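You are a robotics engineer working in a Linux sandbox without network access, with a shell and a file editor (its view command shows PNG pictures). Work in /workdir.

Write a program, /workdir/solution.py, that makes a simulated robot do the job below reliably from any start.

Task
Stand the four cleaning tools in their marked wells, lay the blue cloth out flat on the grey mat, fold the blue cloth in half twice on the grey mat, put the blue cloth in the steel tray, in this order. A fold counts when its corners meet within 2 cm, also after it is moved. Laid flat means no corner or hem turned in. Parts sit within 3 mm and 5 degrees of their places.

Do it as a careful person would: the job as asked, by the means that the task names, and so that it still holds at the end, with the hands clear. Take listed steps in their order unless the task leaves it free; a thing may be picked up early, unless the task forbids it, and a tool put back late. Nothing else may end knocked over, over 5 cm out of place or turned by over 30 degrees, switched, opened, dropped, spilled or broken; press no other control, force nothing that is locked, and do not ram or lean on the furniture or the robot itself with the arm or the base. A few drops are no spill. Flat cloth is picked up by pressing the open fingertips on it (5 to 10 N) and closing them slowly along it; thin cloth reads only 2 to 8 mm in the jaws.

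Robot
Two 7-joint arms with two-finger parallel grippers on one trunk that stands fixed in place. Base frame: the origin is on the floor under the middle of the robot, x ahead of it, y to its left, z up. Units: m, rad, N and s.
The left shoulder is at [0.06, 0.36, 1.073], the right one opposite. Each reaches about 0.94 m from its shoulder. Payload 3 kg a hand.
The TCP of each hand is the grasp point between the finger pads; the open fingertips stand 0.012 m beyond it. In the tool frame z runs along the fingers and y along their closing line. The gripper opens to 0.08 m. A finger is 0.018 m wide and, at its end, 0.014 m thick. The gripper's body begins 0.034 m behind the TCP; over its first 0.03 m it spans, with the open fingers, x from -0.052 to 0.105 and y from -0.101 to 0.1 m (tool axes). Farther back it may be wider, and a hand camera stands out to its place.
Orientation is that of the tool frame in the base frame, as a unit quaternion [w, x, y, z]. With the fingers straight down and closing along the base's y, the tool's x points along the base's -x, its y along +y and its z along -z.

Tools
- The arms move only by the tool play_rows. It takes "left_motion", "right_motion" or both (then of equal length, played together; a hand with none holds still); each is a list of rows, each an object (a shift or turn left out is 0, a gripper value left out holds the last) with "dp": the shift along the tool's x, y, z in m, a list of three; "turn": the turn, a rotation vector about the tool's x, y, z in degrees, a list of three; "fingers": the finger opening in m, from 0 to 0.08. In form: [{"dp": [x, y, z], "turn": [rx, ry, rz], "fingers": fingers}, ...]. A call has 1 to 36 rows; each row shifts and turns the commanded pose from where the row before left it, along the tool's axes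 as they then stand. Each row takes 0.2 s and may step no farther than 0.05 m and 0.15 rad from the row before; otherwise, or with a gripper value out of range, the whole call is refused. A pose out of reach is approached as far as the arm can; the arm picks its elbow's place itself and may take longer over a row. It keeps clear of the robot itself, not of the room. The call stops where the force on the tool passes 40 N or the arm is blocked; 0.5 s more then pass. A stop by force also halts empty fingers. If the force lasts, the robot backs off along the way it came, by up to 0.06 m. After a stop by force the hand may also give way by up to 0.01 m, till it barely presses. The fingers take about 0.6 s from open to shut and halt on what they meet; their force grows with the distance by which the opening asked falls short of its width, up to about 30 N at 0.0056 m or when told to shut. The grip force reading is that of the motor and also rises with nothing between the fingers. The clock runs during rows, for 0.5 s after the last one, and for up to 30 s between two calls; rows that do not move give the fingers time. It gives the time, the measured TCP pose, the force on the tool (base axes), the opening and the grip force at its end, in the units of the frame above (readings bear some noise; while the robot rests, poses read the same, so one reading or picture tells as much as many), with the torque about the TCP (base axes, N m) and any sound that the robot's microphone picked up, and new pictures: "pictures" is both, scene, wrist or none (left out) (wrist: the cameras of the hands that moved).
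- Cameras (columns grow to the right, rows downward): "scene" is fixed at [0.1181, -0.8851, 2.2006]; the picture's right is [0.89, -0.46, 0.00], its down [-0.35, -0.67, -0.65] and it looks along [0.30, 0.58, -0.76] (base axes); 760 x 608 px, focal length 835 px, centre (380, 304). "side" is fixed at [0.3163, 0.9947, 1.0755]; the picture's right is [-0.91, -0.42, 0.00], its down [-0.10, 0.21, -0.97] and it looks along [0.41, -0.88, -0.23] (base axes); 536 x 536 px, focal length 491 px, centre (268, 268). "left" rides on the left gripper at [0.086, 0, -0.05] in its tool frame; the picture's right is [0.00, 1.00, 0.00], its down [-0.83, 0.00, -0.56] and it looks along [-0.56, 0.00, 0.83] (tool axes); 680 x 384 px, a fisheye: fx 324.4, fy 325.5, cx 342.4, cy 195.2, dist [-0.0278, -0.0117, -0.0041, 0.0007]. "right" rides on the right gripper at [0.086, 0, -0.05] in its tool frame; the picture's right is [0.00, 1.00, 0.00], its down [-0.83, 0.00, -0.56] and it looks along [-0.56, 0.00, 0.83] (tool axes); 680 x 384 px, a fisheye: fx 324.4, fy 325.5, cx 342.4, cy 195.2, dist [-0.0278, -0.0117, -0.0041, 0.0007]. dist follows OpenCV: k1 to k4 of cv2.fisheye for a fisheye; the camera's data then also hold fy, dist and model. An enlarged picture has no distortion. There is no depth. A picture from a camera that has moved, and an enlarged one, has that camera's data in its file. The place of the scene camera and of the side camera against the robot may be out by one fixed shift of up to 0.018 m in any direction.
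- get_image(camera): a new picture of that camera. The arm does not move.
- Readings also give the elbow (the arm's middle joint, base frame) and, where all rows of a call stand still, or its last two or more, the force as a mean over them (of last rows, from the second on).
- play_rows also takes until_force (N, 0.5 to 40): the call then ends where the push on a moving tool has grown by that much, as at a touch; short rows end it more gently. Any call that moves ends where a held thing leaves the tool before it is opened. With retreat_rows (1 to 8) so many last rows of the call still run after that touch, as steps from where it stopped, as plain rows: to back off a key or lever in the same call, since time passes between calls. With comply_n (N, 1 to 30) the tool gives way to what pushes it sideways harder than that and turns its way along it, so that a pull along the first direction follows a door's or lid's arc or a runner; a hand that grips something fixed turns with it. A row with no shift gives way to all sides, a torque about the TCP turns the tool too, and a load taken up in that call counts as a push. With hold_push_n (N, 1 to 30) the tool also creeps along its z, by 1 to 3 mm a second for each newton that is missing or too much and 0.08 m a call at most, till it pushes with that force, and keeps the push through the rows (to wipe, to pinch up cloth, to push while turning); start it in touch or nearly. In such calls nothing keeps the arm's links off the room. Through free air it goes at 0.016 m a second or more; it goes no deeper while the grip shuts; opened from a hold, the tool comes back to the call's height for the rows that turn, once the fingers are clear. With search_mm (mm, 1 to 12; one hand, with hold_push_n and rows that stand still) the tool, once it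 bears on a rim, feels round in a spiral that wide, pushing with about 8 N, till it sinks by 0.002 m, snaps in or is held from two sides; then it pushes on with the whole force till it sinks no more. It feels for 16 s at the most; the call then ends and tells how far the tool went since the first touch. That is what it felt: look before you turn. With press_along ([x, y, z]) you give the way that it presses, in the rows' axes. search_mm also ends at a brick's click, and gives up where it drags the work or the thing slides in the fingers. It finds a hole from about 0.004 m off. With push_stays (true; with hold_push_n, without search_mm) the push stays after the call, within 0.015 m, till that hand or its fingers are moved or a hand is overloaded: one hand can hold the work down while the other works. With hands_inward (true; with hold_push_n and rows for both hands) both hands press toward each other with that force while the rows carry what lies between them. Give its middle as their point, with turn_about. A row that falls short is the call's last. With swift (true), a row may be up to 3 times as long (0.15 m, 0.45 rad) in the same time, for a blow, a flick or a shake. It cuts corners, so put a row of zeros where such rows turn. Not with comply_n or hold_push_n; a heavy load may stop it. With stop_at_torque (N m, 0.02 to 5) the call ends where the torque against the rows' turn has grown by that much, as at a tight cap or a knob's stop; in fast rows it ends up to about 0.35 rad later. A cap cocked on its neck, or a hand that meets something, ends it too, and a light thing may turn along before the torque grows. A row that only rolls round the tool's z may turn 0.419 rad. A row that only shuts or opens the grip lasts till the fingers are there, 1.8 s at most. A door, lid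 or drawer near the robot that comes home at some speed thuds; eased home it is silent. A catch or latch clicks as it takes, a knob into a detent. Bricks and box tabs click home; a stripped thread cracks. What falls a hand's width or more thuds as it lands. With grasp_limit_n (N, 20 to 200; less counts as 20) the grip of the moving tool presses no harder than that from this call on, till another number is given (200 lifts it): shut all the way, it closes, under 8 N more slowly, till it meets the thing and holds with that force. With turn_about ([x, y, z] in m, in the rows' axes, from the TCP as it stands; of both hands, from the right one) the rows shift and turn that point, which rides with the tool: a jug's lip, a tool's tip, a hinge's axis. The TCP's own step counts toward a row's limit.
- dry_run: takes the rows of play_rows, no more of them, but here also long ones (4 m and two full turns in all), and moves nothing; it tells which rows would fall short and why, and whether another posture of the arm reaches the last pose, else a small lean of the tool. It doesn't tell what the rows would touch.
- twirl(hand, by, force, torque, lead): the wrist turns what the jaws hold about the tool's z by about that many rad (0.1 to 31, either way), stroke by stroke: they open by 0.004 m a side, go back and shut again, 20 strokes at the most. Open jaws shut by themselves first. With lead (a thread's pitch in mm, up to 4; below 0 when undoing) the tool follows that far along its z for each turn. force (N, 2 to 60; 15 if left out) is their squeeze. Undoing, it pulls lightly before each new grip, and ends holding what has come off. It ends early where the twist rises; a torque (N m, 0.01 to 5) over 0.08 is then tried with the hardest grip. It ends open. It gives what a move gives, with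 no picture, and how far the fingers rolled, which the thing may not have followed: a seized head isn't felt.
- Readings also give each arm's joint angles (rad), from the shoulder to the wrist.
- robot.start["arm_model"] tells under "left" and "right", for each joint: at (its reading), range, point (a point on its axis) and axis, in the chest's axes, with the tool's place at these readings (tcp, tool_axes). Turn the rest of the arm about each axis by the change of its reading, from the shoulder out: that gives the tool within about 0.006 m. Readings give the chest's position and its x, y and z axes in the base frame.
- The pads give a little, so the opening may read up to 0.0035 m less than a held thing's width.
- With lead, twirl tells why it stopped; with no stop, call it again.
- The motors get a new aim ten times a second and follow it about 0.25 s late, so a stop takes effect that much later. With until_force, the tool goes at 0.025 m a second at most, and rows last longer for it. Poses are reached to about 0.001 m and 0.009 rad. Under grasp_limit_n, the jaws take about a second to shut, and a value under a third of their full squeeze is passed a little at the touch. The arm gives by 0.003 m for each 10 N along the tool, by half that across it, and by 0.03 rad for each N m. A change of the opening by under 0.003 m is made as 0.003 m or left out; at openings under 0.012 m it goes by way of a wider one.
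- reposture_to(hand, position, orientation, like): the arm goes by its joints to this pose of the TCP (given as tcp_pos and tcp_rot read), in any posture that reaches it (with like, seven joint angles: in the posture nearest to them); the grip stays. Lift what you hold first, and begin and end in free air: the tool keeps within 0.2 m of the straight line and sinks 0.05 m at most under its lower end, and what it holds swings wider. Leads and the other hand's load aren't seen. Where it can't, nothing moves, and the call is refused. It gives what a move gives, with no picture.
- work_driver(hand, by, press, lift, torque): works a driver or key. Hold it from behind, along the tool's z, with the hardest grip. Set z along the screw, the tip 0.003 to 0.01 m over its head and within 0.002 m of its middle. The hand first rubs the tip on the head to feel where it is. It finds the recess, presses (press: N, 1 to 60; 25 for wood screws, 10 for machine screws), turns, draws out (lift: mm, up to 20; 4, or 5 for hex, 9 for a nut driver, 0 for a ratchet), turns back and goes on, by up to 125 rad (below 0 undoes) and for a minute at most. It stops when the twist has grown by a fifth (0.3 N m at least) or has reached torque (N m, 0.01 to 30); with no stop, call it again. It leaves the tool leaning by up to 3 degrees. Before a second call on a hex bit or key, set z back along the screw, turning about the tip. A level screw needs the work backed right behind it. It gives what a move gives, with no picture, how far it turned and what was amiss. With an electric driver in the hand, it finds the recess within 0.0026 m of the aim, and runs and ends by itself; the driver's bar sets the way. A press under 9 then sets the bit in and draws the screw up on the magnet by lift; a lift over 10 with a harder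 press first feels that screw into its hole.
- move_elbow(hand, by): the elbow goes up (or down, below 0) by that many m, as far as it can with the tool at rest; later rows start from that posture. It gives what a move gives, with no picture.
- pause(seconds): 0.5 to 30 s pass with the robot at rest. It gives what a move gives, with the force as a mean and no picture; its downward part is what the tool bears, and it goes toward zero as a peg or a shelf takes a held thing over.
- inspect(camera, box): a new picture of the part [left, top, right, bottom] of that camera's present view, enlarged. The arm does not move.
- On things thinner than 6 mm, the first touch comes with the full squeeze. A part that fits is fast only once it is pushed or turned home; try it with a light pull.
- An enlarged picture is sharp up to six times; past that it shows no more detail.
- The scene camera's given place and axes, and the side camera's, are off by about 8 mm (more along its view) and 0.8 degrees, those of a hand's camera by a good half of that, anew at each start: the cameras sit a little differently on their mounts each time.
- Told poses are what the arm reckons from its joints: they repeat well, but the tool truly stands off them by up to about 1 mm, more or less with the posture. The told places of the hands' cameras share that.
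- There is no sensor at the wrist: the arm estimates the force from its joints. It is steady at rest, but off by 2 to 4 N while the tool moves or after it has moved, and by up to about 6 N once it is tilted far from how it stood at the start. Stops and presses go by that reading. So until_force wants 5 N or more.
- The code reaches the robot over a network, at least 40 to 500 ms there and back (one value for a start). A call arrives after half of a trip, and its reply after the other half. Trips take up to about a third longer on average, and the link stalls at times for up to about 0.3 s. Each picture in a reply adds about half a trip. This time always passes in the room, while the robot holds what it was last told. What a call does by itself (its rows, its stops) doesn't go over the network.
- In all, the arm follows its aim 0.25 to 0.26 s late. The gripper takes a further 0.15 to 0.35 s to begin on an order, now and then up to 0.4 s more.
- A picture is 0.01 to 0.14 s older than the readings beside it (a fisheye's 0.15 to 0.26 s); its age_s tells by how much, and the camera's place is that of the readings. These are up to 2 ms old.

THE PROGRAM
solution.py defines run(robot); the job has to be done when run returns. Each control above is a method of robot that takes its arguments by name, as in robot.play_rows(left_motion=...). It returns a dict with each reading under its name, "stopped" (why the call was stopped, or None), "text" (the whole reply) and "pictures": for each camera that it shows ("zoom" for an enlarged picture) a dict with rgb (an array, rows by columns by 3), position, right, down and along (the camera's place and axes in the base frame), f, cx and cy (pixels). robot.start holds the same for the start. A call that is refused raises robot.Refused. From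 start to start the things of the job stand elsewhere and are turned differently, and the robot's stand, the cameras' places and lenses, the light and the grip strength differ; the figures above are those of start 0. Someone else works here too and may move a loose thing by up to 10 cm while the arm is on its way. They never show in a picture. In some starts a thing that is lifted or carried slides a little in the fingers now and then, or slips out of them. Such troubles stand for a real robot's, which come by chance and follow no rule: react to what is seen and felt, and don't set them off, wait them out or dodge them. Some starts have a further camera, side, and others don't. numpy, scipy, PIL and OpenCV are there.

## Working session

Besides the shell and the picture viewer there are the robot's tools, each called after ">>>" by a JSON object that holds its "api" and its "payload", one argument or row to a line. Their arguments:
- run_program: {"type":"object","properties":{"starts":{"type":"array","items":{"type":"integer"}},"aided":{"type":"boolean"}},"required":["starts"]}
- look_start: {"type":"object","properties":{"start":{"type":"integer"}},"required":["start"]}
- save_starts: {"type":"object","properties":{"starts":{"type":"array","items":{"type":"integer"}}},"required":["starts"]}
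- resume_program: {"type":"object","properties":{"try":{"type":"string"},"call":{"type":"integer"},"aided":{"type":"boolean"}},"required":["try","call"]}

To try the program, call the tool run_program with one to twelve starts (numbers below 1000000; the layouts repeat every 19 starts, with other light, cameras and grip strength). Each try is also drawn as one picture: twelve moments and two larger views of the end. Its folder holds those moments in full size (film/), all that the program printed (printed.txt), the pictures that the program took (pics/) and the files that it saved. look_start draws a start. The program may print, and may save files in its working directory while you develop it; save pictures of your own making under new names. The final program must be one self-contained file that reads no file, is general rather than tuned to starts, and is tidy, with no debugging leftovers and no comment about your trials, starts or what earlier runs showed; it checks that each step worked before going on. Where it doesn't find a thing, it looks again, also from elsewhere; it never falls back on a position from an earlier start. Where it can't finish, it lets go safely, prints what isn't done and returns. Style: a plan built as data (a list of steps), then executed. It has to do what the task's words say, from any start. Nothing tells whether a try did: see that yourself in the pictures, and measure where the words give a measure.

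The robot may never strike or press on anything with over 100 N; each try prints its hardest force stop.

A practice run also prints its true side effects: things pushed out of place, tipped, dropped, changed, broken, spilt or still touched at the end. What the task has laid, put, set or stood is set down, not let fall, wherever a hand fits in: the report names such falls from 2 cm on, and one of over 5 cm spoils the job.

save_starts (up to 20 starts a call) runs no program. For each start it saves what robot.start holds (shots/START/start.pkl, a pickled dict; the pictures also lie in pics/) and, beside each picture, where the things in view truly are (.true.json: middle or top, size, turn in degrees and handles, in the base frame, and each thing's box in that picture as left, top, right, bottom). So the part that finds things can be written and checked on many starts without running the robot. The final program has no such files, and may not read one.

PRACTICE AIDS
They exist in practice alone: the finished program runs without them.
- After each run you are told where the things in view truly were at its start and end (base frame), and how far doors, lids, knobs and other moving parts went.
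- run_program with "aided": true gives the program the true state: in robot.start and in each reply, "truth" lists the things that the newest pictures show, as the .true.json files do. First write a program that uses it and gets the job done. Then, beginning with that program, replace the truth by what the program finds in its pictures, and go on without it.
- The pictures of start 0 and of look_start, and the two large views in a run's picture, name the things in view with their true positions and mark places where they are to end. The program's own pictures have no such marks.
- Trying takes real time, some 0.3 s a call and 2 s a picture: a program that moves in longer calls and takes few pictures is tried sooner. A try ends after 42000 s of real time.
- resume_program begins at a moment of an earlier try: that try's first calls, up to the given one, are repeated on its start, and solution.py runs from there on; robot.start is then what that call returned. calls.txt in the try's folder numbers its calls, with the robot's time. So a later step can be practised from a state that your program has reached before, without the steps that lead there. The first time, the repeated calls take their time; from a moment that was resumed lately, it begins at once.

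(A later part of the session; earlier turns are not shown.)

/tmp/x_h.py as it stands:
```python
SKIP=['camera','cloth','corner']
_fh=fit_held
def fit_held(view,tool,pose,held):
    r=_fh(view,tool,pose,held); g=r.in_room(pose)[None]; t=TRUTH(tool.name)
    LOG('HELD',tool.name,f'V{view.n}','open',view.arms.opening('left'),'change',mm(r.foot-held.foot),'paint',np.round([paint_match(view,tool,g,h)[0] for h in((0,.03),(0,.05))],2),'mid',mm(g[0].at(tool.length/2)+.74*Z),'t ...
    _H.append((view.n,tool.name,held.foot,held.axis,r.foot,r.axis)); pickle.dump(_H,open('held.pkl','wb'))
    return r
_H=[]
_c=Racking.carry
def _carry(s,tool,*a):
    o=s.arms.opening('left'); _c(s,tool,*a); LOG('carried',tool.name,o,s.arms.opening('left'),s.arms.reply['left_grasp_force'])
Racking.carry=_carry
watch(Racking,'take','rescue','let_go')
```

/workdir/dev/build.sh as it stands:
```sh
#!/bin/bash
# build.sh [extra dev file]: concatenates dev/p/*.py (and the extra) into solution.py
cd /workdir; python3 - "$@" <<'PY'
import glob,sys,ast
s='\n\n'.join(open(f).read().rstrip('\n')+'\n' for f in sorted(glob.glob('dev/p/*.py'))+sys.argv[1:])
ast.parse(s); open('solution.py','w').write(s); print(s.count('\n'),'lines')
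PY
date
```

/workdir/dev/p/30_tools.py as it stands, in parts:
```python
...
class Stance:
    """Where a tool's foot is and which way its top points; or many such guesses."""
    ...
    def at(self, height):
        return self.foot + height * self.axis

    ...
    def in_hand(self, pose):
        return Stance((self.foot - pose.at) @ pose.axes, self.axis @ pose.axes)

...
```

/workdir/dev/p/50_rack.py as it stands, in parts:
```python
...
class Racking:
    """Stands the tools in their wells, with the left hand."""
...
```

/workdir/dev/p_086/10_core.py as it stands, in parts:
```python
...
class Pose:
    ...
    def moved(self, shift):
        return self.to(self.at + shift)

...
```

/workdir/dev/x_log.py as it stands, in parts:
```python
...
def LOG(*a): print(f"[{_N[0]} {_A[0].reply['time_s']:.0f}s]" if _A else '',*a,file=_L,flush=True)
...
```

```bash
cd /workdir; cat dev/p/70_cloth.py
```

```text
# ---------------------------------------------------------------------------- handling the cloth

PINCH = 0.04            # how far the fingers are open before they pinch
TOUCH = 0.015           # the height of the TCP when the fingertips rest on the cloth
LANE = -0.026           # the cloth lies this far to the left of the mat's middle, clear of the tools
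FLAT_PLACE, HALF_PLACE, PACKET_PLACE = vec(-0.017, LANE, 0), vec(-0.1, LANE, 0), vec(-0.1, LANE - 0.069, 0)
CLOTH_SEARCHES = (vec(-0.2, -0.33, 0.33), vec(-0.24, -0.05, 0.36), vec(-0.05, -0.3, 0.36), vec(-0.3, -0.42, 0.36))
TRAY_AREA = vec(0.145, -0.325, 0)       # the middle of the area in which the tray is sought
TRAY_SEARCHES = (vec(-0.085, 0, 0.3), vec(-0.16, 0.08, 0.34), vec(-0.16, -0.1, 0.34))
HEM_GRIP = 0.012        # a hem is pinched this far in, so that the outer finger comes down beside it
MIDDLE_GRIP = {"left": 0.137, "right": 0.134}       # from the far hem; the slant makes up for the second fold's
OVERLAP = 0.007         # the upper layers draw back by this much when they bend round the second fold
PACKET_DIAGONAL = 0.193
OPEN_CORNER = -75       # within 45 degrees of where the packet's open corner points, on the mat and at the edge
SLIDE_LANE = -0.105     # the packet is slid to the bench's edge this far ahead of the mat's middle
OVERHANG = 0.036        # so far the packet's corner can stand out over the bench without drooping
CLAMP_BEARING = 78      # the way the fingers point when they take that corner
CLAMP_POSTURE = (-2.0, 1.1, 1.25, 2.35, -0.1, 1.0, -3.45)       # leaves the joints room for the way to the tray

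# Paths of both hands as (x from the mat's middle, height, rows). The hanging hem meets the mat
# at a shallow slope, so that it trails and is not turned under.
LAY_PATH = ((-0.1, 0.3, 9), (0.14, 0.28, 8), (0.14, 0.264, 2), (0.095, 0.243, 3), (0.06, 0.222, 2),
            (0.013, 0.183, 3), (-0.055, 0.118, 4), (-0.1, 0.055, 3), (-0.125, 0.019, 3))
FOLD_PATH = ((-0.001, 0.145, 9), (-0.031, 0.121, 5), (-0.119, 0.043, 7), (-0.149, 0.019, 3))


def abreast(hand, point, height, inward=X):
    """A pose for work with both hands on a hem: the cameras are on the outer sides."""
    return Pose(level(point) + height * Z, bearing(inward) - 90 * SIDE[hand])


class ClothHands:
    """The looks and moves that all work on the cloth is made of."""

    def __init__(self, arms, scene):
        self.arms, self.scene = arms, scene

    def see(self, poses, middle, reach=0.26):
        """Gives the cloth's outline as seen from some poses, and from higher up if need be."""
        self.arms.rise(HANDS, 0.13)
        views = []
        for more in (0, 0.1):
            views += self.arms.look_from({hand: pose.moved(more * Z) for hand, pose in poses.items()})
            cloth = find_cloth(views, middle, reach + more, reach + more)
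            if cloth and cloth.whole:
                self.scene.cloth = cloth
                return cloth
        raise Trouble("the cloth is not where it should be")

    def see_with_both(self, middle, inward=X):
        aside = 0.11 * np.cross(Z, inward)
        return self.see({hand: abreast(hand, middle + SIDE[hand] * aside, 0.23, inward) for hand in HANDS}, middle)

    def search(self):
        """Looks for the cloth all over the bench, with the right hand."""
        park(self.arms, self.scene, HANDS)
        views = []
        for place in CLOTH_SEARCHES:
            views += self.arms.look_from({"right": Pose(self.scene.mat + place, 0)})
            cloth = find_cloth(views, self.scene.mat - 0.18 * Y, 0.3, 0.41)
            if cloth and cloth.whole:
                return cloth
        raise Trouble("the cloth is not to be seen")

    def glide(self, ways, counts):
        """Leads hands that hold the cloth through their poses."""
        reachable = {hand: [self.arms.in_reach(hand, pose) for pose in way] for hand, way in ways.items()}
        self.arms.follow(reachable, counts, persist=True)

    def shift(self, hands, shifts, counts):
        """Moves the hands to places given from where they are."""
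        self.glide({hand: [self.arms.pose(hand).moved(shift) for shift in shifts] for hand in hands}, counts)

    def holds(self, hand):
        return 0.0006 < self.arms.opening(hand) < 0.018

    def check_hold(self, hands):
        if not all(map(self.holds, hands)):
            raise Trouble("the cloth is not in the fingers")

    def bear_down(self, poses, opening, force, run_up=0 * X):
        """Sets the fingertips on the cloth and presses them down. With a run-up, they come in
        low from that side."""
        if min(clearance(pose.at_height(TOUCH), opening, self.scene.obstacles()) for pose in poses.values()) < 0:
            raise Trouble("there is no room for the hands on the cloth")
        self.arms.move({hand: pose.moved(run_up).at_height(0.13) for hand, pose in poses.items()}, fingers=opening)
        ways = {hand: [pose.moved(run_up).at_height(0.029), pose.at_height(0.024), pose.at_height(TOUCH + 0.004)]
                for hand, pose in poses.items()}
        self.arms.follow(ways, [3, 1 + int(np.linalg.norm(run_up) / 0.012), 1])
        self.arms.press(poses, force)

    def iron(self, spots, run_up=0 * X):
        """Presses some spots of the cloth flat."""
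        self.bear_down(spots, 0, 6, run_up)
        self.arms.press(spots, 15)
        self.shift(spots, [0.06 * Z], [2])

    def stroke(self, ways, counts, force):
        """Slides the fingertips along, pressing all the while."""
        flat = {hand: [pose.at_height(self.arms.pose(hand).at[2]) for pose in way] for hand, way in ways.items()}
        self.arms.follow(flat, counts, hold_push_n=force)
        self.shift(ways, [0.06 * Z], [3])

    def pinch(self, grips, opening=PINCH, draw=0 * X, pace=1):
        """Closes the pressed fingertips along the cloth, in steps of so many rows each. With a
        direction to draw in, the finger ahead stays where it is and the other one scoops."""
        widths = [opening, *np.arange(opening - 0.004, 0.0035, -0.004).repeat(pace), 0, 0, 0, 0]
        for _ in range(2):
            self.bear_down(grips, opening, 8)
            rows = {hand: [{"fingers": float(after),
                            "dp": (grip.axes.T @ draw * (before - after) / 2 + 0.00002 * (-1) ** k * X).tolist()}
                           for k, (before, after) in enumerate(zip(widths, widths[1:]))]
                    for hand, grip in grips.items()}
            self.arms.play(rows, persist=True, hold_push_n=8)
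            grips = {hand: grip for hand, grip in grips.items() if not self.holds(hand)}
            if not grips:
                return
        raise Trouble("the fingers did not get hold of the cloth")

    def undo_pinch(self, steps, drift=0 * X):
        """Opens both hands step by step while they press, which draws the cloth flat, and lifts them."""
        self.arms.press(HANDS, 5)
        self.arms.play({hand: [{"dp": (self.arms.pose(hand).axes.T @ drift).tolist(), "fingers": 0.005 * k}
                               for k in range(1, steps + 1)] + [{}] for hand in HANDS}, persist=True, hold_push_n=5)
        self.shift(HANDS, [0.03 * Z, 0.15 * Z], [2, 3])

    def recover(self):
        """Lays down what the hands hold, and lifts them clear."""
        holding, mat = list(filter(self.holds, HANDS)), self.scene.mat
        if holding:
            poses = {hand: self.arms.pose(hand) for hand in holding}
            room = mat + vec(-0.17, -0.42, 0.02), mat + vec(-0.05, 0.1, 0.02)
            ends = {hand: [Pose(np.clip(pose.at - pose.at[2] * X, *room), pose.yaw)] for hand, pose in poses.items()}
            self.arms.play(self.arms.rows(ends, [20]), persist=True, until_force=10)
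            self.arms.set_fingers(holding, PINCH)
        self.arms.rise(HANDS, 0.16)


class Folding(ClothHands):
    """Lays the cloth out on the mat and folds it."""

    def smooth_back(self, ends, inward):
        """Strokes what lies on top of the heap away from the hem."""
        start = Pose(ends["left"] + 0.087 * inward + 0.069 * np.cross(inward, Z), bearing(inward) + 90)
        self.bear_down({"right": start}, 0, 5)
        self.stroke({"right": [start.moved(0.07 * inward)]}, [7], 5)

    def find_heap(self):
        """Finds the cloth, and pulls it to the right if just its near left corner lies on the
        mat: pinched at the mat's edge, that corner would be bent up."""
        heap = self.search()
        if heap.area < 0.36 * CLOTH ** 2:
            raise Trouble("the cloth lies in too many layers to be taken by a hem")
        ends, inward = heap.near_hem()
        on_mat = {hand: end - self.scene.mat + MAT_HALF for hand, end in ends.items()}
        if on_mat["right"][1] < 0 and -0.004 < on_mat["left"][1] < 0.03 and on_mat["left"][0] > -0.04:
            start = abreast("right", ends["right"] + 0.02 * inward + 0.07 * np.cross(Z, inward), 0, inward)
            self.bear_down({"right": start}, 0, 5)
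            self.stroke({"right": [start.moved(-(on_mat["left"][1] + 0.016) * Y)]}, [5], 5)
            heap = self.search()
        return heap

    def draw_over_mat(self, grips, path, turn=0):
        """Leads both hands along a path over the mat, as far apart as they gripped. The path
        may be turned about its end."""
        span, last, ahead = apart(grips["left"].at, grips["right"].at) + 0.001, path[-1][0], heading(turn)
        middle = self.scene.mat + vec(last, LANE, 0)
        ends = {hand: middle + SIDE[hand] * span / 2 * np.cross(Z, ahead) for hand in HANDS}
        self.glide({hand: [abreast(hand, end + (x - last) * ahead, height, ahead) for x, height, _ in path]
                    for hand, end in ends.items()}, [count for _, _, count in path])

    def lay_out(self):
        """Lifts the cloth by the ends of a hem, and draws it over the mat as it comes down."""
        heap = self.find_heap()
        ends, inward = heap.near_hem()
        if heap.area < 0.8 * CLOTH ** 2:
            self.smooth_back(ends, inward)
        ends, inward = self.see_with_both((ends["left"] + ends["right"]) / 2 + 0.06 * inward, inward).near_hem()
        along = np.cross(Z, inward)
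        grips = {hand: abreast(hand, ends[hand] + HEM_GRIP * inward - 0.015 * SIDE[hand] * along, 0, inward)
                 for hand in HANDS}
        self.pinch(grips, pace=4)       # slowly, so that the corners beside the fingers stay down
        self.glide({hand: [grip.at_height(0.06), grip.moved(0.03 * inward + 0.3 * Z)]
                    for hand, grip in grips.items()}, [3, 9])
        self.check_hold(HANDS)
        self.draw_over_mat(grips, LAY_PATH, 1)
        self.undo_pinch(8, -0.003 * X)
        self.iron_near_corners()

    def spread_near_corners(self):
        """Draws the near corners apart till they are in line with the far ones."""
        far, ahead, left = self.far_hem()
        starts, ways = {}, {}
        for hand in HANDS:
            corner, outward = self.scene.cloth.corner(-1, SIDE[hand]), SIDE[hand] * left
            starts[hand] = abreast(hand, corner + 0.016 * ahead - 0.04 * outward, 0)
            ways[hand] = [starts[hand].moved(np.clip((far[hand] - corner) @ outward, 0, 0.03) * outward)]
        self.bear_down(starts, 0, 4)
        self.stroke(ways, [5], 4)

    def iron_near_corners(self):
        """Presses the marks of the pinch out."""
        cloth = self.see_with_both(self.scene.mat + FLAT_PLACE)
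        if not cloth.is_full_square():
            self.spread_near_corners()
            cloth = self.see_with_both(self.scene.mat + FLAT_PLACE)
        spots = {hand: cloth.corner(-1, SIDE[hand]) + 0.014 * cloth.ahead - 0.009 * SIDE[hand] * cloth.left
                 for hand in HANDS}
        self.iron({hand: abreast(hand, spot, 0) for hand, spot in spots.items()})

    def check_flat(self):
        cloth = self.see_with_both(self.scene.mat + FLAT_PLACE)
        if not cloth.within(self.scene.mat, MAT_HALF + 0.003):
            raise Trouble("the cloth is not all on the mat")
        if not cloth.is_full_square():
            raise Trouble("a corner or hem of the cloth is turned in")

    def far_hem(self):
        """The far corners by hand, and the directions ahead and to the left that they give."""
        far = {hand: self.scene.cloth.corner(1, SIDE[hand]) for hand in HANDS}
        left = unit(far["left"] - far["right"])
        return far, np.cross(left, Z), left

    def off_middle(self, hand):
        """How much longer the side hem is on one side of a pinch than on the other."""
        view, pose, steps = self.arms.look(hand), self.arms.pose(hand), np.arange(-0.15, 0.15, 0.001)
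        line = level(pose.at) + CLOTH_TOP * Z + 0.008 * heading(pose.yaw) + np.outer(steps, heading(pose.yaw + 90))
        blue = steps[blueness(view.colours(line)) > 0.16]
        return abs(blue.min() + blue.max())

    def fold_first(self):
        """Lifts the cloth by the ends of its middle line, so that it hangs double, and lays it down."""
        far, ahead, left = self.far_hem()
        spots = {hand: far[hand] - MIDDLE_GRIP[hand] * ahead - 0.016 * SIDE[hand] * left for hand in HANDS}
        grips = {hand: self.arms.in_reach(hand, abreast(hand, spot, TOUCH, ahead)) for hand, spot in spots.items()}
        self.pinch(grips)
        if max(map(self.off_middle, HANDS)) > 0.016:
            self.undo_pinch(12)
            raise Trouble("the fingers have not got the cloth by its middle")
        self.glide({hand: [grip.at_height(0.05), grip.at_height(0.15)] for hand, grip in grips.items()}, [3, 6])
        self.check_hold(HANDS)
        self.draw_over_mat(grips, FOLD_PATH)
        self.arms.set_fingers(HANDS, 0.05)
        self.shift(HANDS, [0.004 * Z] + [vec(-0.045, 0, height) for height in (0.004, 0.034, 0.13)], [1, 4, 2, 3])

    def check_half(self):
        middle = self.scene.mat + HALF_PLACE
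        cloth = self.see({"left": abreast("left", middle + 0.06 * Y, 0.21),
                          "right": abreast("right", middle + vec(0.05, -0.28, 0), 0.24)}, middle)
        if not (0.125 < cloth.size[0] < 0.158 and 0.26 < cloth.size[1] < 0.292):
            raise Trouble("the corners of the first fold do not meet")

    def fold_second(self):
        """Scoops up the left end of the folded cloth and turns it over on to the right end."""
        far, ahead, left = self.far_hem()
        sites = far["left"] - np.outer(np.linspace(0.059, 0.079, 7), ahead) + CLOTH_TOP * Z
        edge = level(np.median(trace(self.scene.cloth.views[0], sites, np.tile(left, (7, 1)), 0.012, blueness)[0], 0))
        yaw, taken = bearing(ahead), 0.036
        radius = CLOTH / 2 - taken

        def arc(foot, angles):
            return [Pose(foot + radius * np.cos(np.radians(angle)) * left
                         + (0.022 + 0.85 * radius * np.sin(np.radians(angle))) * Z, yaw) for angle in angles]

        self.pinch({"left": Pose(edge - 0.0155 * left, yaw).leant(1.6, bearing(-left))}, 0.041, -left)
        self.glide({"left": arc(level(self.arms.pose("left").at) - radius * left, (15, 30, 50, 70, 90))}, [2] * 5)
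        self.check_hold(["left"])
        right_end = find_cloth([self.arms.look("right")], far["right"] - 0.05 * ahead, 0.12, 0.06)
        corner = right_end.outermost(ahead - left) if right_end else far["right"]
        self.glide({"right": [PARKED["right"].moved(self.scene.mat)]}, [1])
        end = Pose(corner - 0.062 * ahead + (taken - OVERLAP) * left + 0.032 * Z, yaw)
        self.glide({"left": arc(level(end.at) + radius * left, (110, 130, 150)) + [end]}, [2, 1, 1, 4])
        self.arms.set_fingers(["left"], 0.04)
        self.shift(["left"], [0.004 * Z, 0.002 * Z - 0.051 * left, 0.058 * Z - 0.051 * left], [1, 6, 3])


class Stowing(ClothHands):
    """Takes the folded cloth, here called the packet, to the tray. A pinch from above would
    spread its layers, so its open corner is slid over the bench's edge and clamped there."""

    def see_packet(self, pose, middle):
        packet = self.see({"right": pose}, middle, 0.2)
        if not 0.12 < min(packet.size) <= max(packet.size) < 0.168:
            raise Trouble("the corners of the second fold do not meet")
        return packet

    def check_packet(self):
        park(self.arms, self.scene, ["left"])
        middle = self.scene.mat + PACKET_PLACE
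        self.see_packet(Pose(middle + 0.2 * Z, 0).leant(20, 180), middle)

    def iron_open_corner(self):
        """Presses the four corners together; the low way in unrolls a tip that curls up."""
        packet = self.scene.cloth
        inward = unit(packet.left - packet.ahead)
        self.iron({"right": Pose(packet.corner(1, -1) + 0.016 * inward, bearing(inward))}, 0.105 * inward)

    def locate_tray(self, views=()):
        """Finds the tray in the views at hand, or else in new ones."""
        area = self.scene.mat + TRAY_AREA
        tray = views and find_tray(views, area)
        for place in TRAY_SEARCHES:
            if not tray:
                views = [*views, *self.arms.look_from({"right": Pose(area + place, 0).leant(15, 0)})]
                tray = find_tray(views, area)
        if not tray:
            raise Trouble("the tray is not to be seen")
        self.scene.tray = tray

    def over_edge(self, y):
        """The pose from which the right camera looks straight down at the bench's edge."""
        return Pose(vec(self.scene.mat[0] + SLIDE_LANE, y + 0.075, 0.25), 90).leant(10, -90)

    def corner_place(self):
        """Where the packet's open corner is to be taken."""
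        return vec(self.scene.mat[0] + SLIDE_LANE, self.scene.edge - OVERHANG, 0)

    def slide_out(self):
        """Presses on the packet's middle, turns its open corner to the right, and slides that
        out over the bench's edge."""
        packet = self.scene.cloth
        outward = heading(OPEN_CORNER + wrap(bearing(packet.ahead) + 45 - OPEN_CORNER, 90))
        start = Pose(packet.outermost(outward) - PACKET_DIAGONAL / 2 * outward, bearing(-outward))
        end = self.corner_place() + PACKET_DIAGONAL / 2 * heading(CLAMP_BEARING)
        way = [Pose(end + 0.69 * (start.at[1] - end[1]) * Y, CLAMP_BEARING), Pose(end, CLAMP_BEARING)]
        length = apart(start.at, end)
        self.bear_down({"right": start}, 0.07, 5)
        self.stroke({"right": way}, [3 + int(length / 0.04), 2 + int(length / 0.021)], 5)

    def slide_to_edge(self):
        view, = self.arms.look_from({"right": self.over_edge(self.scene.mat[1] - 0.52)})
        self.scene.edge = find_right_edge(view, self.scene.mat + vec(SLIDE_LANE, -0.38, 0))
        self.slide_out()

    def check_near_edge(self):
        self.see_packet(self.over_edge(self.corner_place()[1]), self.corner_place() + PACKET_DIAGONAL / 2 * Y)

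    def overhang(self):
        """The open corner of the packet as last seen, and how far it stands out."""
        corner = self.scene.cloth.outermost(-heading(CLAMP_BEARING))
        return corner, self.scene.edge - corner[1]

    def is_at_edge(self):
        corner, overhang = self.overhang()
        return 0.027 < overhang < 0.05 and apart(corner, self.corner_place()) < 0.035

    def set_overhang(self):
        if not self.is_at_edge():
            self.slide_out()

    def check_at_edge(self):
        self.check_near_edge()
        if not self.is_at_edge():
            raise Trouble("the cloth's corner does not stand out over the bench as it should")

    def clamp_corner(self):
        """Takes the open corner by its faces, with the hand nearly level, and lifts the packet.
        Gives the length that hangs down."""
        self.check_near_edge()
        corner, overhang = self.overhang()
        inward, depth = heading(CLAMP_BEARING), min(0.022, overhang - 0.015)
        hanging = PACKET_DIAGONAL - depth

        def pose(along, height, tilt):
            return Pose(corner + (depth + along) * inward + height * Z, CLAMP_BEARING + 90).leant(tilt, CLAMP_BEARING)

        way_in = [pose(-0.09, 0.13, 70), pose(-0.066, 0.026, 70), pose(0, 0.002, 70)]
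        way_up = [pose(0.003, 0.032, 70), pose(0.045, 0.11, 62), pose(hanging - 0.05, hanging + 0.05, 60)]
        self.arms.reposture("right", pose(-0.09, 0.2, 70), CLAMP_POSTURE)
        self.arms.follow({"right": way_in}, [2, 4, 5], 0.06)
        self.arms.set_fingers(["right"], 0)
        self.check_hold(["right"])
        self.arms.follow({"right": way_up}, [3, 6, 8], persist=True)
        self.check_hold(["right"])
        return hanging

    def put_in_tray(self):
        """Lowers the packet's tip over the far right corner, and draws it in toward the near left one."""
        self.locate_tray()
        hanging = self.clamp_corner()
        tray, turn = self.scene.tray
        back = heading(turn - 45)
        end = tray + (0.117 - hanging) * back
        path = ((hanging - 0.035, hanging + 0.045, 65, 22), (hanging - 0.004, hanging + 0.004, 65, 22),
                (hanging - 0.03, hanging - 0.024, 55, 15), (0.06, 0.072, 33, 5), (0.025, 0.042, 22, 0),
                (0, 0.028, 14, 0))
        way = [Pose(end + along * back + height * Z, turn + 45 + veer).leant(tilt, turn - 45 + veer)
               for along, height, tilt, veer in path]
        nearer = next((shift for shift in np.arange(0, 0.022, 0.002)
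                       if self.arms.reaches("right", way[1].moved(-shift * X))), 0.022) * X
        way = [pose.moved(-nearer) for pose in way]
        self.arms.follow({"right": way[:2] + [self.arms.in_reach("right", pose) for pose in way[2:]]},
                         [10, 4, 2, 6, 3, 3], persist=True)
        self.arms.set_fingers(["right"], 0.03)
        sweep = 0.5 * nearer - 0.025 * back
        way_out = [0.006 * Z, 0.008 * Z + sweep, 0.03 * Z + 1.3 * sweep, 0.06 * Z + 1.3 * sweep]
        self.shift(["right"], way_out, [1, 4, 2, 1])

    def check_in_tray(self):
        tray, _ = self.scene.tray
        packet = self.see({"right": Pose(tray + vec(-0.1, 0, 0.26), 0)}, tray, 0.2)
        self.locate_tray(packet.views)
        if apart(packet.middle, self.scene.tray[0]) > 0.07:
            raise Trouble("the cloth is not in the tray")

    def check_tidy(self):
        """Judges the packet without touching it: on the tray's floor its layers slide apart."""
        packet, (tray, turn) = self.scene.cloth, self.scene.tray
        view = packet.views[-1]
        at_rim = view.points(view.pixels(packet.rim + CLOTH_TOP * Z), TRAY_RIM)
        if abs((at_rim - tray) @ turned(turn * Z))[:, :2].max() > TRAY_HALF + 0.003:
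            raise Trouble("a part of the cloth lies on the tray's rim")
        if max(packet.size) > 0.185:
            raise Trouble("the folds have come open in the tray")
```

```bash
cd /workdir; cat dev/p/30_tools.py dev/p/40_survey.py
```

```text
# ---------------------------------------------------------------------------- finding tools and wells

@dataclass(frozen=True)
class Paint:
    """A colour by its hue, and by its ranges of saturation and brightness (the mat's is 1)."""
    hue: float
    leeway: float
    saturation: tuple
    light: tuple

    @property
    def weight(self):
        """How much it tells: white is found in many other places."""
        return 1.0 if self.saturation[0] else 0.35

    def likeness(self, colours):
        light = brightness(colours) + 1e-6
        red, green, blue = np.moveaxis(colours, -1, 0) / (3 * light)
        a, b = red - (green + blue) / 2, 0.866 * (green - blue)
        off = wrap(np.degrees(np.arctan2(b, a)) - self.hue) / self.leeway
        saturation = np.hypot(a, b)
        paler = (saturation - saturation.clip(*self.saturation)) / (0.012 + 0.12 * self.saturation[0])
        darker = np.log(light / light.clip(*self.light)) / 0.14
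        return np.exp(-np.square(off * off) - paler * paler - darker * darker)


RED = Paint(3, 10, (0.28, 1), (0.18, 1.1))
BROWN = Paint(23, 11, (0.2, 1), (0.12, 0.8))
YELLOW = Paint(56, 18, (0.17, 1), (0.28, 1.5))
GREEN = Paint(131, 14, (0.18, 1), (0.22, 1.1))
MINT = Paint(130, 42, (0.04, 0.1), (0.55, 1.7))
WHITE = Paint(0, 999, (0, 0.055), (0.62, 2.5))


@dataclass(frozen=True)
class Tool:
    """A round tool, as bands from its foot up: (top height, lower radius, upper radius, paint)."""
    name: str
    grip: float         # the height at which the fingers take it
    bands: tuple
    sag: float = 0      # how far it can slide down between the fingers and still hang by its top

    @property
    def length(self):
        return self.bands[-1][0]

    @property
    def foot_radius(self):
        return self.bands[0][1]

    @property
    def opening(self):
        """How far the fingers open to pass down on both sides of it."""
        return 2 * self.radius_above(self.grip - FINGERTIP) + 0.016

    @property
    def mark(self):
        """The most colourful of its paints."""
        return max((band[3] for band in self.bands if band[3]), key=lambda paint: paint.saturation)

    def slices(self, step):
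        """(height, radius, slope of the wall, paint) all along the tool."""
        bottom = 0
        for top, lower, upper, paint in self.bands:
            count, slope = int((top - bottom) / step) + 1, (upper - lower) / (top - bottom)
            for rise in (top - bottom) * (np.arange(count) + 0.5) / count:
                yield bottom + rise, lower + slope * rise, slope, paint
            bottom = top

    def rings(self):
        """(height, radius, paint, 1 if the paint lies above and else -1) where the colour changes."""
        yield 0.0013, self.foot_radius, self.bands[0][3], 1
        for (height, *_, below), (_, radius, _, above) in zip(self.bands, self.bands[1:]):
            if above is not below:
                yield (height, radius, below, -1) if above in (None, WHITE) else (height, radius, above, 1)

    def radius_above(self, height):
        return max(radius for at, radius, *_ in self.slices(0.002) if at > height)

    def radius_near(self, height):
        return max(radius for at, radius, *_ in self.slices(0.002) if abs(at - height) < 0.016)

    def surface(self, stance):
        """Points all over the tool, for keeping clear of it."""
        first = unit(np.cross(stance.axis, vec(0.3, 0.9, 0.3)))
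        around = turned(np.outer(range(0, 360, 60), stance.axis)) @ first
        circles = [part[:2] for part in self.slices(0.008)] + [(self.length, self.bands[-1][2])]
        return np.concatenate([stance.foot + height * stance.axis + radius * around for height, radius in circles])


TOOLS = (
    Tool("dust blower", 0.0925, (
        (0.020, 0.019, 0.019, RED), (0.027, 0.019, 0.0215, RED), (0.034, 0.0215, 0.023, RED),
        (0.043, 0.023, 0.0237, RED), (0.052, 0.0237, 0.023, RED), (0.061, 0.023, 0.0205, RED),
        (0.070, 0.0205, 0.0157, RED), (0.078, 0.0157, 0.007, RED), (0.115, 0.0057, 0.002, None))),
    Tool("dropper bottle", 0.077, (
        (0.0245, 0.015, 0.015, BROWN), (0.0507, 0.0153, 0.0153, WHITE), (0.057, 0.015, 0.015, BROWN),
        (0.0653, 0.015, 0.009, BROWN), (0.078, 0.009, 0.009, WHITE), (0.090, 0.009, 0.003, WHITE))),
    Tool("swab tube", 0.090, (
        (0.0357, 0.011, 0.011, WHITE), (0.0606, 0.0113, 0.0113, MINT), (0.086, 0.011, 0.011, WHITE),
        (0.098, 0.012, 0.012, GREEN))),
    Tool("lens brush", 0.0725, (
        (0.064, 0.008, 0.008, YELLOW), (0.077, 0.0054, 0.0054, None), (0.092, 0.005, 0.0075, None),
        (0.103, 0.0075, 0.004, None)), sag=0.03),
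)
WELL_RIM = 0.024
WELL_FLOOR = 0.006
WELL_ROOM = 0.003       # from a tool's foot to the middle of its well's wall
WHOLE = (0, 1)          # the range of heights on a tool that takes in all of it


@dataclass(frozen=True)
class Stance:
    """Where a tool's foot is and which way its top points; or many such guesses."""
    foot: np.ndarray
    axis: np.ndarray

    def __getitem__(self, index):
        return Stance(self.foot[index], self.axis[index])

    @property
    def upright(self):
        return self.axis[2] > 0.97

    def at(self, height):
        return self.foot + height * self.axis

    @staticmethod
    def all_of(feet, axes):
        feet, axes = np.broadcast_arrays(feet, axes)
        return Stance(feet.reshape(-1, 3), axes.reshape(-1, 3))

    def shifted(self, reach, step):
        return Stance.all_of(Grid(self.foot, reach, reach, step).points, self.axis)

    def in_hand(self, pose):
        return Stance((self.foot - pose.at) @ pose.axes, self.axis @ pose.axes)

    def in_room(self, pose):
        return Stance(pose.at + self.foot @ pose.axes.T, self.axis @ pose.axes.T)

    def seen_from(self, view):
        """Unit vectors across the tool: toward the camera and sideways."""
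        side = unit(np.cross(self.axis, view.camera()[0] - self.foot))
        return np.cross(side, self.axis), side


def paint_match(view, tool, guesses, heights=WHOLE):
    """How well the tool's paints show on each guess and not beside it; nan if out of sight."""
    front, side = guesses.seen_from(view)
    scores, in_sight = {}, []
    for height, radius, _, paint in tool.slices(0.0095):
        if paint and heights[0] <= height < heights[1]:
            middle = guesses.at(height)
            points = np.stack([middle + radius * (0.87 * front + k * 0.5 * side) for k in (-1, 1)]
                              + [middle + k * (1.2 * radius + 0.005) * side for k in (-1, 1)], 1)
            like = paint.likeness(view.colours(points))
            scores.setdefault(paint, []).append(like[:, :2].mean(1) * (1 - 0.6 * paint.weight * like[:, 2:].mean(1)))
            in_sight.append(view.shows(middle))
    score = np.average([np.log(np.mean(part, 0) + 0.05) for part in scores.values()], 0,
                       [paint.weight for paint in scores])
    return np.where(np.all(in_sight, 0), np.exp(score), np.nan)


def edge_match(view, tool, guesses, heights=WHOLE, sides=(-1, 1)):
    """How sharply the tool's paints end at each guess's outline and rings."""
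    camera, (front, side) = view.camera()[0], guesses.seen_from(view)
    distance, above = (((camera - guesses.foot) * way).sum(1, keepdims=True) for way in (front, guesses.axis))
    edges = []      # (height, offset from the axis, direction into the paint, paint)
    for height, radius, slope, paint in tool.slices(0.007):
        forward = ((radius + slope * (above - height)) / distance).clip(-1, 1)
        for k in sides if paint else ():
            outward = forward * front + k * np.sqrt(1 - forward ** 2) * side
            edges.append((height, radius * outward, unit(slope * guesses.axis - outward), paint))
    for height, radius, paint, way in tool.rings():
        for angle in np.radians(np.linspace(-55, 55, 11)):
            outward = np.cos(angle) * front + np.sin(angle) * side
            along = np.cross(guesses.axis, outward)
            inward = way * unit(np.cross(camera - guesses.at(height) - radius * outward, along))
            edges.append((height, radius * outward, inward, paint))
    edges = [edge for edge in edges if heights[0] <= edge[0] < heights[1]]
    points = np.stack([guesses.at(height) + out for height, out, *_ in edges], 1)
    inward = np.stack([edge[2] for edge in edges], 1) * np.linalg.norm(camera - points, axis=-1, keepdims=True)
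    deep, inner, outer = (view.colours(points + angle * inward) for angle in (0.009, 0.0025, -0.0025))
    like = np.stack([edge[3].likeness(deep[:, k]) for k, edge in enumerate(edges)], 1)
    change = np.linalg.norm(outer - deep, axis=-1) - np.linalg.norm(inner - deep, axis=-1)
    return ((0.2 + like) * np.tanh(change / 0.3) * view.shows(points)).mean(1)


def match(view, tool, guesses, heights=WHOLE):
    return np.nan_to_num(paint_match(view, tool, guesses, heights)) + edge_match(view, tool, guesses, heights)


def best_match(views, tool, guesses, heights=WHOLE):
    """The guess whose paints fit best, and how well; the worst of three or more views is excused."""
    scores = np.sort([paint_match(view, tool, guesses, heights) for view in views], 0)
    count = np.isfinite(scores).sum(0)
    scores[0, count > 2] = np.nan
    score = np.nansum(scores, 0) / np.maximum(count - (count > 2), min(2, len(views)))
    return guesses[np.argmax(score)], score.max()


def fit_level(views, tool, stance, heights=WHOLE, reach=0.004):
    """Shifts a stance a little, without raising or turning it, onto the tool's outline."""
    for reach, step in ((reach, 0.0006), (0.0009, 0.00015)):
        guesses = stance.shifted(reach, step)
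        stance = guesses[np.argmax(sum(match(view, tool, guesses, heights) for view in views))]
    return stance


def fit_freely(views, tool, stance):
    """Moves both ends of a stance onto the tool, in smaller and smaller steps."""
    chance = np.random.default_rng(0)
    for spread in np.geomspace(0.006, 0.0004, 14):
        ends = np.array([stance.foot, stance.foot + tool.length * stance.axis])
        ends = ends + spread * (chance.normal(size=(400, 1, 3)) + chance.normal(size=(400, 2, 3))) / 2
        guesses = Stance(ends[:, 0], unit(ends[:, 1] - ends[:, 0]))
        stance = guesses[np.argmax(sum(match(view, tool, guesses) for view in views))]
    return stance


def fit_held(view, tool, pose, held):
    """The stance in the hand of a tool that may have slid or swung between the fingers.
    It is taken to be unchanged unless another stance fits clearly better."""
    height, slides = -held.foot @ held.axis, max(18, int(1000 * tool.sag) + 4)
    pivot, best, scores = held.foot + height * held.axis, np.zeros(3), []
    for steps, counts in (((0.0005, 0.4, 0.0005), (2, 2, 3)), ((0.001, 0.7, 0.0007), (slides, 20, 2)),
                          ((0.0003, 0.15, 0.0002), (4, 5, 4))):
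        changes = best + steps * np.array(list(itertools.product(*(range(-n, n + 1) for n in counts))))
        slide, swing, aside = changes.T[..., None]
        axes = turned(swing * Y) @ held.axis
        guesses = Stance(pivot + aside * Y - (height + slide) * axes, axes)
        score = edge_match(view, tool, guesses.in_room(pose), (0, tool.grip - 0.003), sides=())
        best = changes[np.argmax(score)]
        scores.append(score.max())
    return Stance(guesses.foot[np.argmax(score)] - best[2] * Y, axes[np.argmax(score)]) \
        if scores[-1] > 1.2 * scores[0] else held


def right_way_round(views, tool, stance):
    """Where the paints look alike from both ends, the bare part tells which is the top."""
    bare = [height for height, *_, paint in tool.slices(0.004) if not paint]

    def merit(guess):
        middles = guess.foot + np.outer(bare, guess.axis)
        changes = [[0]]
        for view in views:
            side = 0.011 * guess.seen_from(view)[1]
            around = view.colours(middles + np.array([side, -side, 0.045 * guess.axis])[:, None])
            changes.append(np.linalg.norm(around - view.colours(middles), axis=-1).min(0)[view.shows(middles)])
        return 2 * np.concatenate(changes).clip(0, 0.4).mean() + outline_score(views, tool, guess)

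    if not bare:
        return stance
    return max(stance, fit_freely(views, tool, Stance(stance.at(bare[0]), -stance.axis)), key=merit)


def outline_score(views, tool, stance):
    return np.mean([edge_match(view, tool, stance[None])[0] for view in views])


def fallen_guesses(views, tool, grid):
    """Sets of stances near where the tool's colour shows: first lying, then propped up."""
    shown = np.mean([tool.mark.likeness(view.colours(grid.points + 0.012 * Z)) * view.shows(grid.points)
                     for view in views], 0)
    nearby = grid.points[cv2.dilate(shown, np.ones((25, 25))) > min(0.3, 0.9 * shown.max())]
    for slope in np.radians([0, 20, -20]):
        axes = np.array([np.cos(slope) * heading(angle) + np.sin(slope) * Z for angle in range(0, 360, 12)])
        height = tool.radius_above(0) * np.cos(slope) + tool.length / 2 * abs(np.sin(slope))
        middles = nearby[::len(nearby) // 2000 + 1, None] + height * Z
        yield Stance.all_of(middles - tool.length / 2 * axes, axes)


def find_tool(views, tool, grid):
    """A tool's stance, upright or fallen, and how well it shows: 1 at the least for a true find."""
    found, colour_fit = (None, 0), 0
    for tries, guesses in enumerate(itertools.chain([Stance.all_of(grid.points, Z)],
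                                                    fallen_guesses(views, tool, grid))):
        stance, score = best_match(views, tool, guesses)
        if score > max(0.3, colour_fit - 0.3):
            clear = [view for view in views if paint_match(view, tool, stance[None])[0] > 0.25]
            stance = (fit_freely if tries else fit_level)(clear, tool, stance)
            if stance.axis[2] < 0.5:
                stance = right_way_round(clear, tool, stance)
            score = max(score, best_match(views, tool, stance[None])[1])
            merit = score + outline_score(clear, tool, stance) - 0.04 * tries
            if merit > found[1] and min(stance.foot[2], stance.at(tool.length)[2]) > -0.008:
                found, colour_fit = (stance, merit), score
        if found[1] > 1.55:
            break
    return found


def find_well(views, tool, centre, reach, step, half=np.zeros(3)):
    """The middle of the light rim that suits a tool's foot, and how clearly it shows.
    Given a direction, only the half of the rim on that side is used."""
    radius = tool.foot_radius + WELL_ROOM
    size = radius + 0.005
    grid = Grid(level(centre) + WELL_RIM * Z, reach[0] + size, reach[1] + size, step)
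    around = Grid(np.zeros(3), size, size, step).points
    ring = np.linalg.norm(around, axis=-1) - radius
    parts = [np.exp(-((ring - offset) / 0.0008) ** 2) * (around @ half >= 0) for offset in (0, -0.003, 0.003)]
    light = np.nan_to_num(np.log(mosaic(views, grid, brightness).clip(0.3, 1.25)))
    rim, inside, outside = (cv2.filter2D(light, -1, part / part.sum()) for part in parts)
    score = rim - 0.5 * (inside + outside) - 0.2 * abs(inside - outside)
    score[(abs(grid.points - centre)[..., :2] > reach).any(-1)] = -1
    return level(grid.best(score)), score.max()
# ---------------------------------------------------------------------------- the survey

OVERVIEWS = (Pose(vec(0.5, 0.18, 0.41), 0), Pose(vec(0.4, 0.1, 0.45), 0), Pose(vec(0.6, 0.25, 0.41), 0))
MAT_VIEWS = {   # from the middle of the mat
    "left": (Pose(vec(0, 0.14, 0.28), -175).leant(25, 0), Pose(vec(-0.03, 0.2, 0.26), -90).leant(20, 90),
             Pose(vec(-0.06, 0.2, 0.2), -10).leant(20, 170), Pose(vec(-0.1, 0.1, 0.26), 0),
             Pose(vec(-0.04, 0.16, 0.26), 80)),
    "right": (Pose(vec(0, -0.1, 0.28), 190).leant(25, 20), Pose(vec(-0.08, -0.16, 0.24), 90).leant(20, -90),
              Pose(vec(-0.1, -0.06, 0.24), -40), Pose(vec(-0.14, -0.14, 0.26), 0)),
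}
PARKED = {"left": Pose(vec(-0.2, 0.3, 0.28), -45), "right": Pose(vec(-0.15, -0.42, 0.28), 45)}


@dataclass
class Scene:
    """What is known of the bench."""
    mat: np.ndarray = None
    leaflet: np.ndarray = None
    wells: dict = field(default_factory=dict)
    stances: dict = field(default_factory=dict)
    cloth: "Outline" = None
    tray: tuple = None          # its middle and its turn
    edge: float = None          # the y of the bench's right edge

    def obstacles(self, but=None):
        rims = [well + (tool.foot_radius + 0.0045) * heading(angle) + height * Z
                for tool, well in self.wells.items() for angle in range(0, 360, 30) for height in (0.01, WELL_RIM)]
        tools = [tool.surface(stance) for tool, stance in self.stances.items() if tool is not but]
        return np.concatenate([self.leaflet, rims, *tools])


def look_round(arms, hand, mat, poses):
    return [view for pose in poses for view in arms.look_from({hand: pose.moved(mat)})]


def survey(arms, scene):
    """Finds the mat, sets the left camera right by it, and finds the wells and the leaflet."""
    arms.rise(HANDS, 0.36)
    arms.move({"right": Pose(vec(0.4, -0.36, 0.38), 0)})
    for pose in OVERVIEWS:
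        mat = find_mat(arms.look_from({"left": pose}))
        if mat is not None:
            break
    else:
        raise Trouble("the mat is not to be seen")
    views = look_round(arms, "left", mat, MAT_VIEWS["left"])
    scene.mat = calibrate(arms, "left", views, mat, 0.03)
    scene.leaflet = find_leaflet(views, scene.mat)
    for tool in TOOLS:
        scene.wells[tool], clearness = find_well(views, tool, scene.mat + 0.26 * Y, (0.18, 0.07), 0.0005)
        if clearness < 0.15:
            raise Trouble(f"the well of the {tool.name} is not to be seen")


def park(arms, scene, hands):
    arms.rise(hands, 0.16)
    arms.move({hand: PARKED[hand].moved(scene.mat) for hand in hands}, 0.048)


def set_right_camera(arms, scene):
    park(arms, scene, ["left"])
    calibrate(arms, "right", look_round(arms, "right", scene.mat, MAT_VIEWS["right"][::-1]), scene.mat, 0.0007)
```

```bash
cd /workdir; cat dev/x_cloth.py | head -60; cat > /tmp/x_tuft.py <<'EOF'
_tk=Racking.take
_once=[]
def _take(s,tool,grip,opening,hover):
    if tool.name=='lens brush' and not _once and s.scene.stances[tool].upright:
        _once.append(1)
        nominal=s.scene.stances[tool].in_hand(grip)
        _tk(s,tool,grip.moved(0.024*Z),opening,hover)
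        if int(s.arms.robot.start['left_tcp_pos'][0]*1e4)%2:
            object.__setattr__(tool,'sag',0); LOG('NO SAG')
        else: LOG('WITH SAG')
        return nominal
    if tool.name=='lens brush': object.__setattr__(tool,'sag',0.03)
    return _tk(s,tool,grip,opening,hover)
Racking.take=_take
EOF
dev/build.sh dev/x_log.py dev/x_cloth.py /tmp/x_h.py /tmp/x_tuft.py
```

```text
def TC():
    t=TRUTH('blue cloth'); return np.array(t['own_corners'])-[0,0,0.74] if t else np.zeros((4,3))
def mm(x): return np.round(np.array(x)*1e3,1).tolist()
def gap(C,pairs): return mm([np.linalg.norm(C[a]-C[b]) for a,b in pairs])
_f0=_f
def _f(x):
    if isinstance(x,Outline): return f'O(mid {x.middle[:2]} turn {bearing(x.ahead):.1f} size {mm(x.size)} area {x.area/CLOTH**2:.3f} whole {x.whole})'
    return _f0(x)
def _note(s,*v):
    C=TC(); LOG('NOTE',_f(v),'| true',mm(C)); _S.append((v[0],_N[0],C,s.scene.cloth.rim.astype('f4'),s.scene.mat,[x for x in v[1:] if not isinstance(x,Outline)])); pickle.dump(_S,open('notes.pkl','wb'))
_S=[]
import inspect
_see=ClothHands.see
def _seew(s,*a,**k):
    r=_see(s,*a,**k); names=[f.function for f in inspect.stack()[1:5]]
    kind=next((k for n,k in (('check_flat','flat'),('check_half','half'),('see_packet','packet'),('check_in_tray','packet')) if n in names),None)
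    if kind: _note(s,kind,*([r.is_full_square(),round(r.area/CLOTH**2,3)] if kind=='flat' else []))
    return r
ClothHands.see=_seew
_fc=find_cloth
def find_cloth(v,*a):
    r=_fc(v,*a); C=TC()
    LOG('find_cloth',_f(v),_f(r),'| true corners to rim',mm([r.inside(c) for c in C]) if r else None,'sides',gap(C,[(0,1),(1,2),(2,3),(3,0)]),'diag',gap(C,[(0,2),(1,3)]),'z',mm(C[:,2])); return r
_nh=Outline.near_hem
def _near(s):
    e,n=_nh(s); C=TC(); LOG('   hem',mm([min((c-e[h] for c in C),key=np.linalg.norm) for h in HANDS])); return e,n
Outline.near_hem=_near
_p=ClothHands.pinch
def _pinch(s,g,*a,**k):
    _p(s,g,*a,**k); LOG('   pinched',[(s.arms.opening(h),round(s.arms.pose(h).at[2],4)) for h in g])
ClothHands.pinch=_pinch
watch(globals(),'find_tray','find_right_edge')
watch(Stowing,'clamp_corner')
_mp=make_plan
def make_plan(robot):
    P=_mp(robot)
    for st in P:
        def mk(st,f):
            def g(): LOG('=====',st.goal); return f()
            return g
        st.action=mk(st,st.action)
    return [st for st in P if not any(k in st.goal for k in SKIP)]
SKIP=[]
_print=print
def print(*a,**k):
    _print(*a,**k)
    if not k: LOG('PRINT',*a)
_run=run
def run(robot):
    guarded(_run,robot); C=TC()
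    if C.any(): print('END gap',max(gap(C,itertools.combinations(range(4),2))))
watch(Folding,'off_middle')
watch(Stowing,'overhang')
1851 lines
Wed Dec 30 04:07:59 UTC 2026
```

```bash
cd /workdir; cat > /tmp/x_tuft.py <<'EOF'
_tk=Racking.take
_once=[]; _nosag=[False]
def _take(s,tool,grip,opening,hover):
    _nosag[0]=False
    if tool.name=='lens brush' and not _once and s.scene.stances[tool].upright:
        _once.append(1)
        nominal=s.scene.stances[tool].in_hand(grip)
        _tk(s,tool,grip.moved(0.024*Z),opening,hover)
        _nosag[0]=bool(int(s.arms.robot.start['left_tcp_pos'][0]*1e4)%2)
        LOG('NO SAG' if _nosag[0] else 'WITH SAG')
        return nominal
    return _tk(s,tool,grip,opening,hover)
Racking.take=_take
_rt=Racking.route
def _route(s,tool,held,end):
    if _nosag[0]:
        _nosag[0]=False
        held=Stance(held.at(tool.sag),held.axis)
    return _rt(s,tool,held,end)
Racking.route=_route
EOF
dev/build.sh dev/x_log.py dev/x_cloth.py /tmp/x_h.py /tmp/x_tuft.py
```

```text
1857 lines
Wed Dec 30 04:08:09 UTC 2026
```

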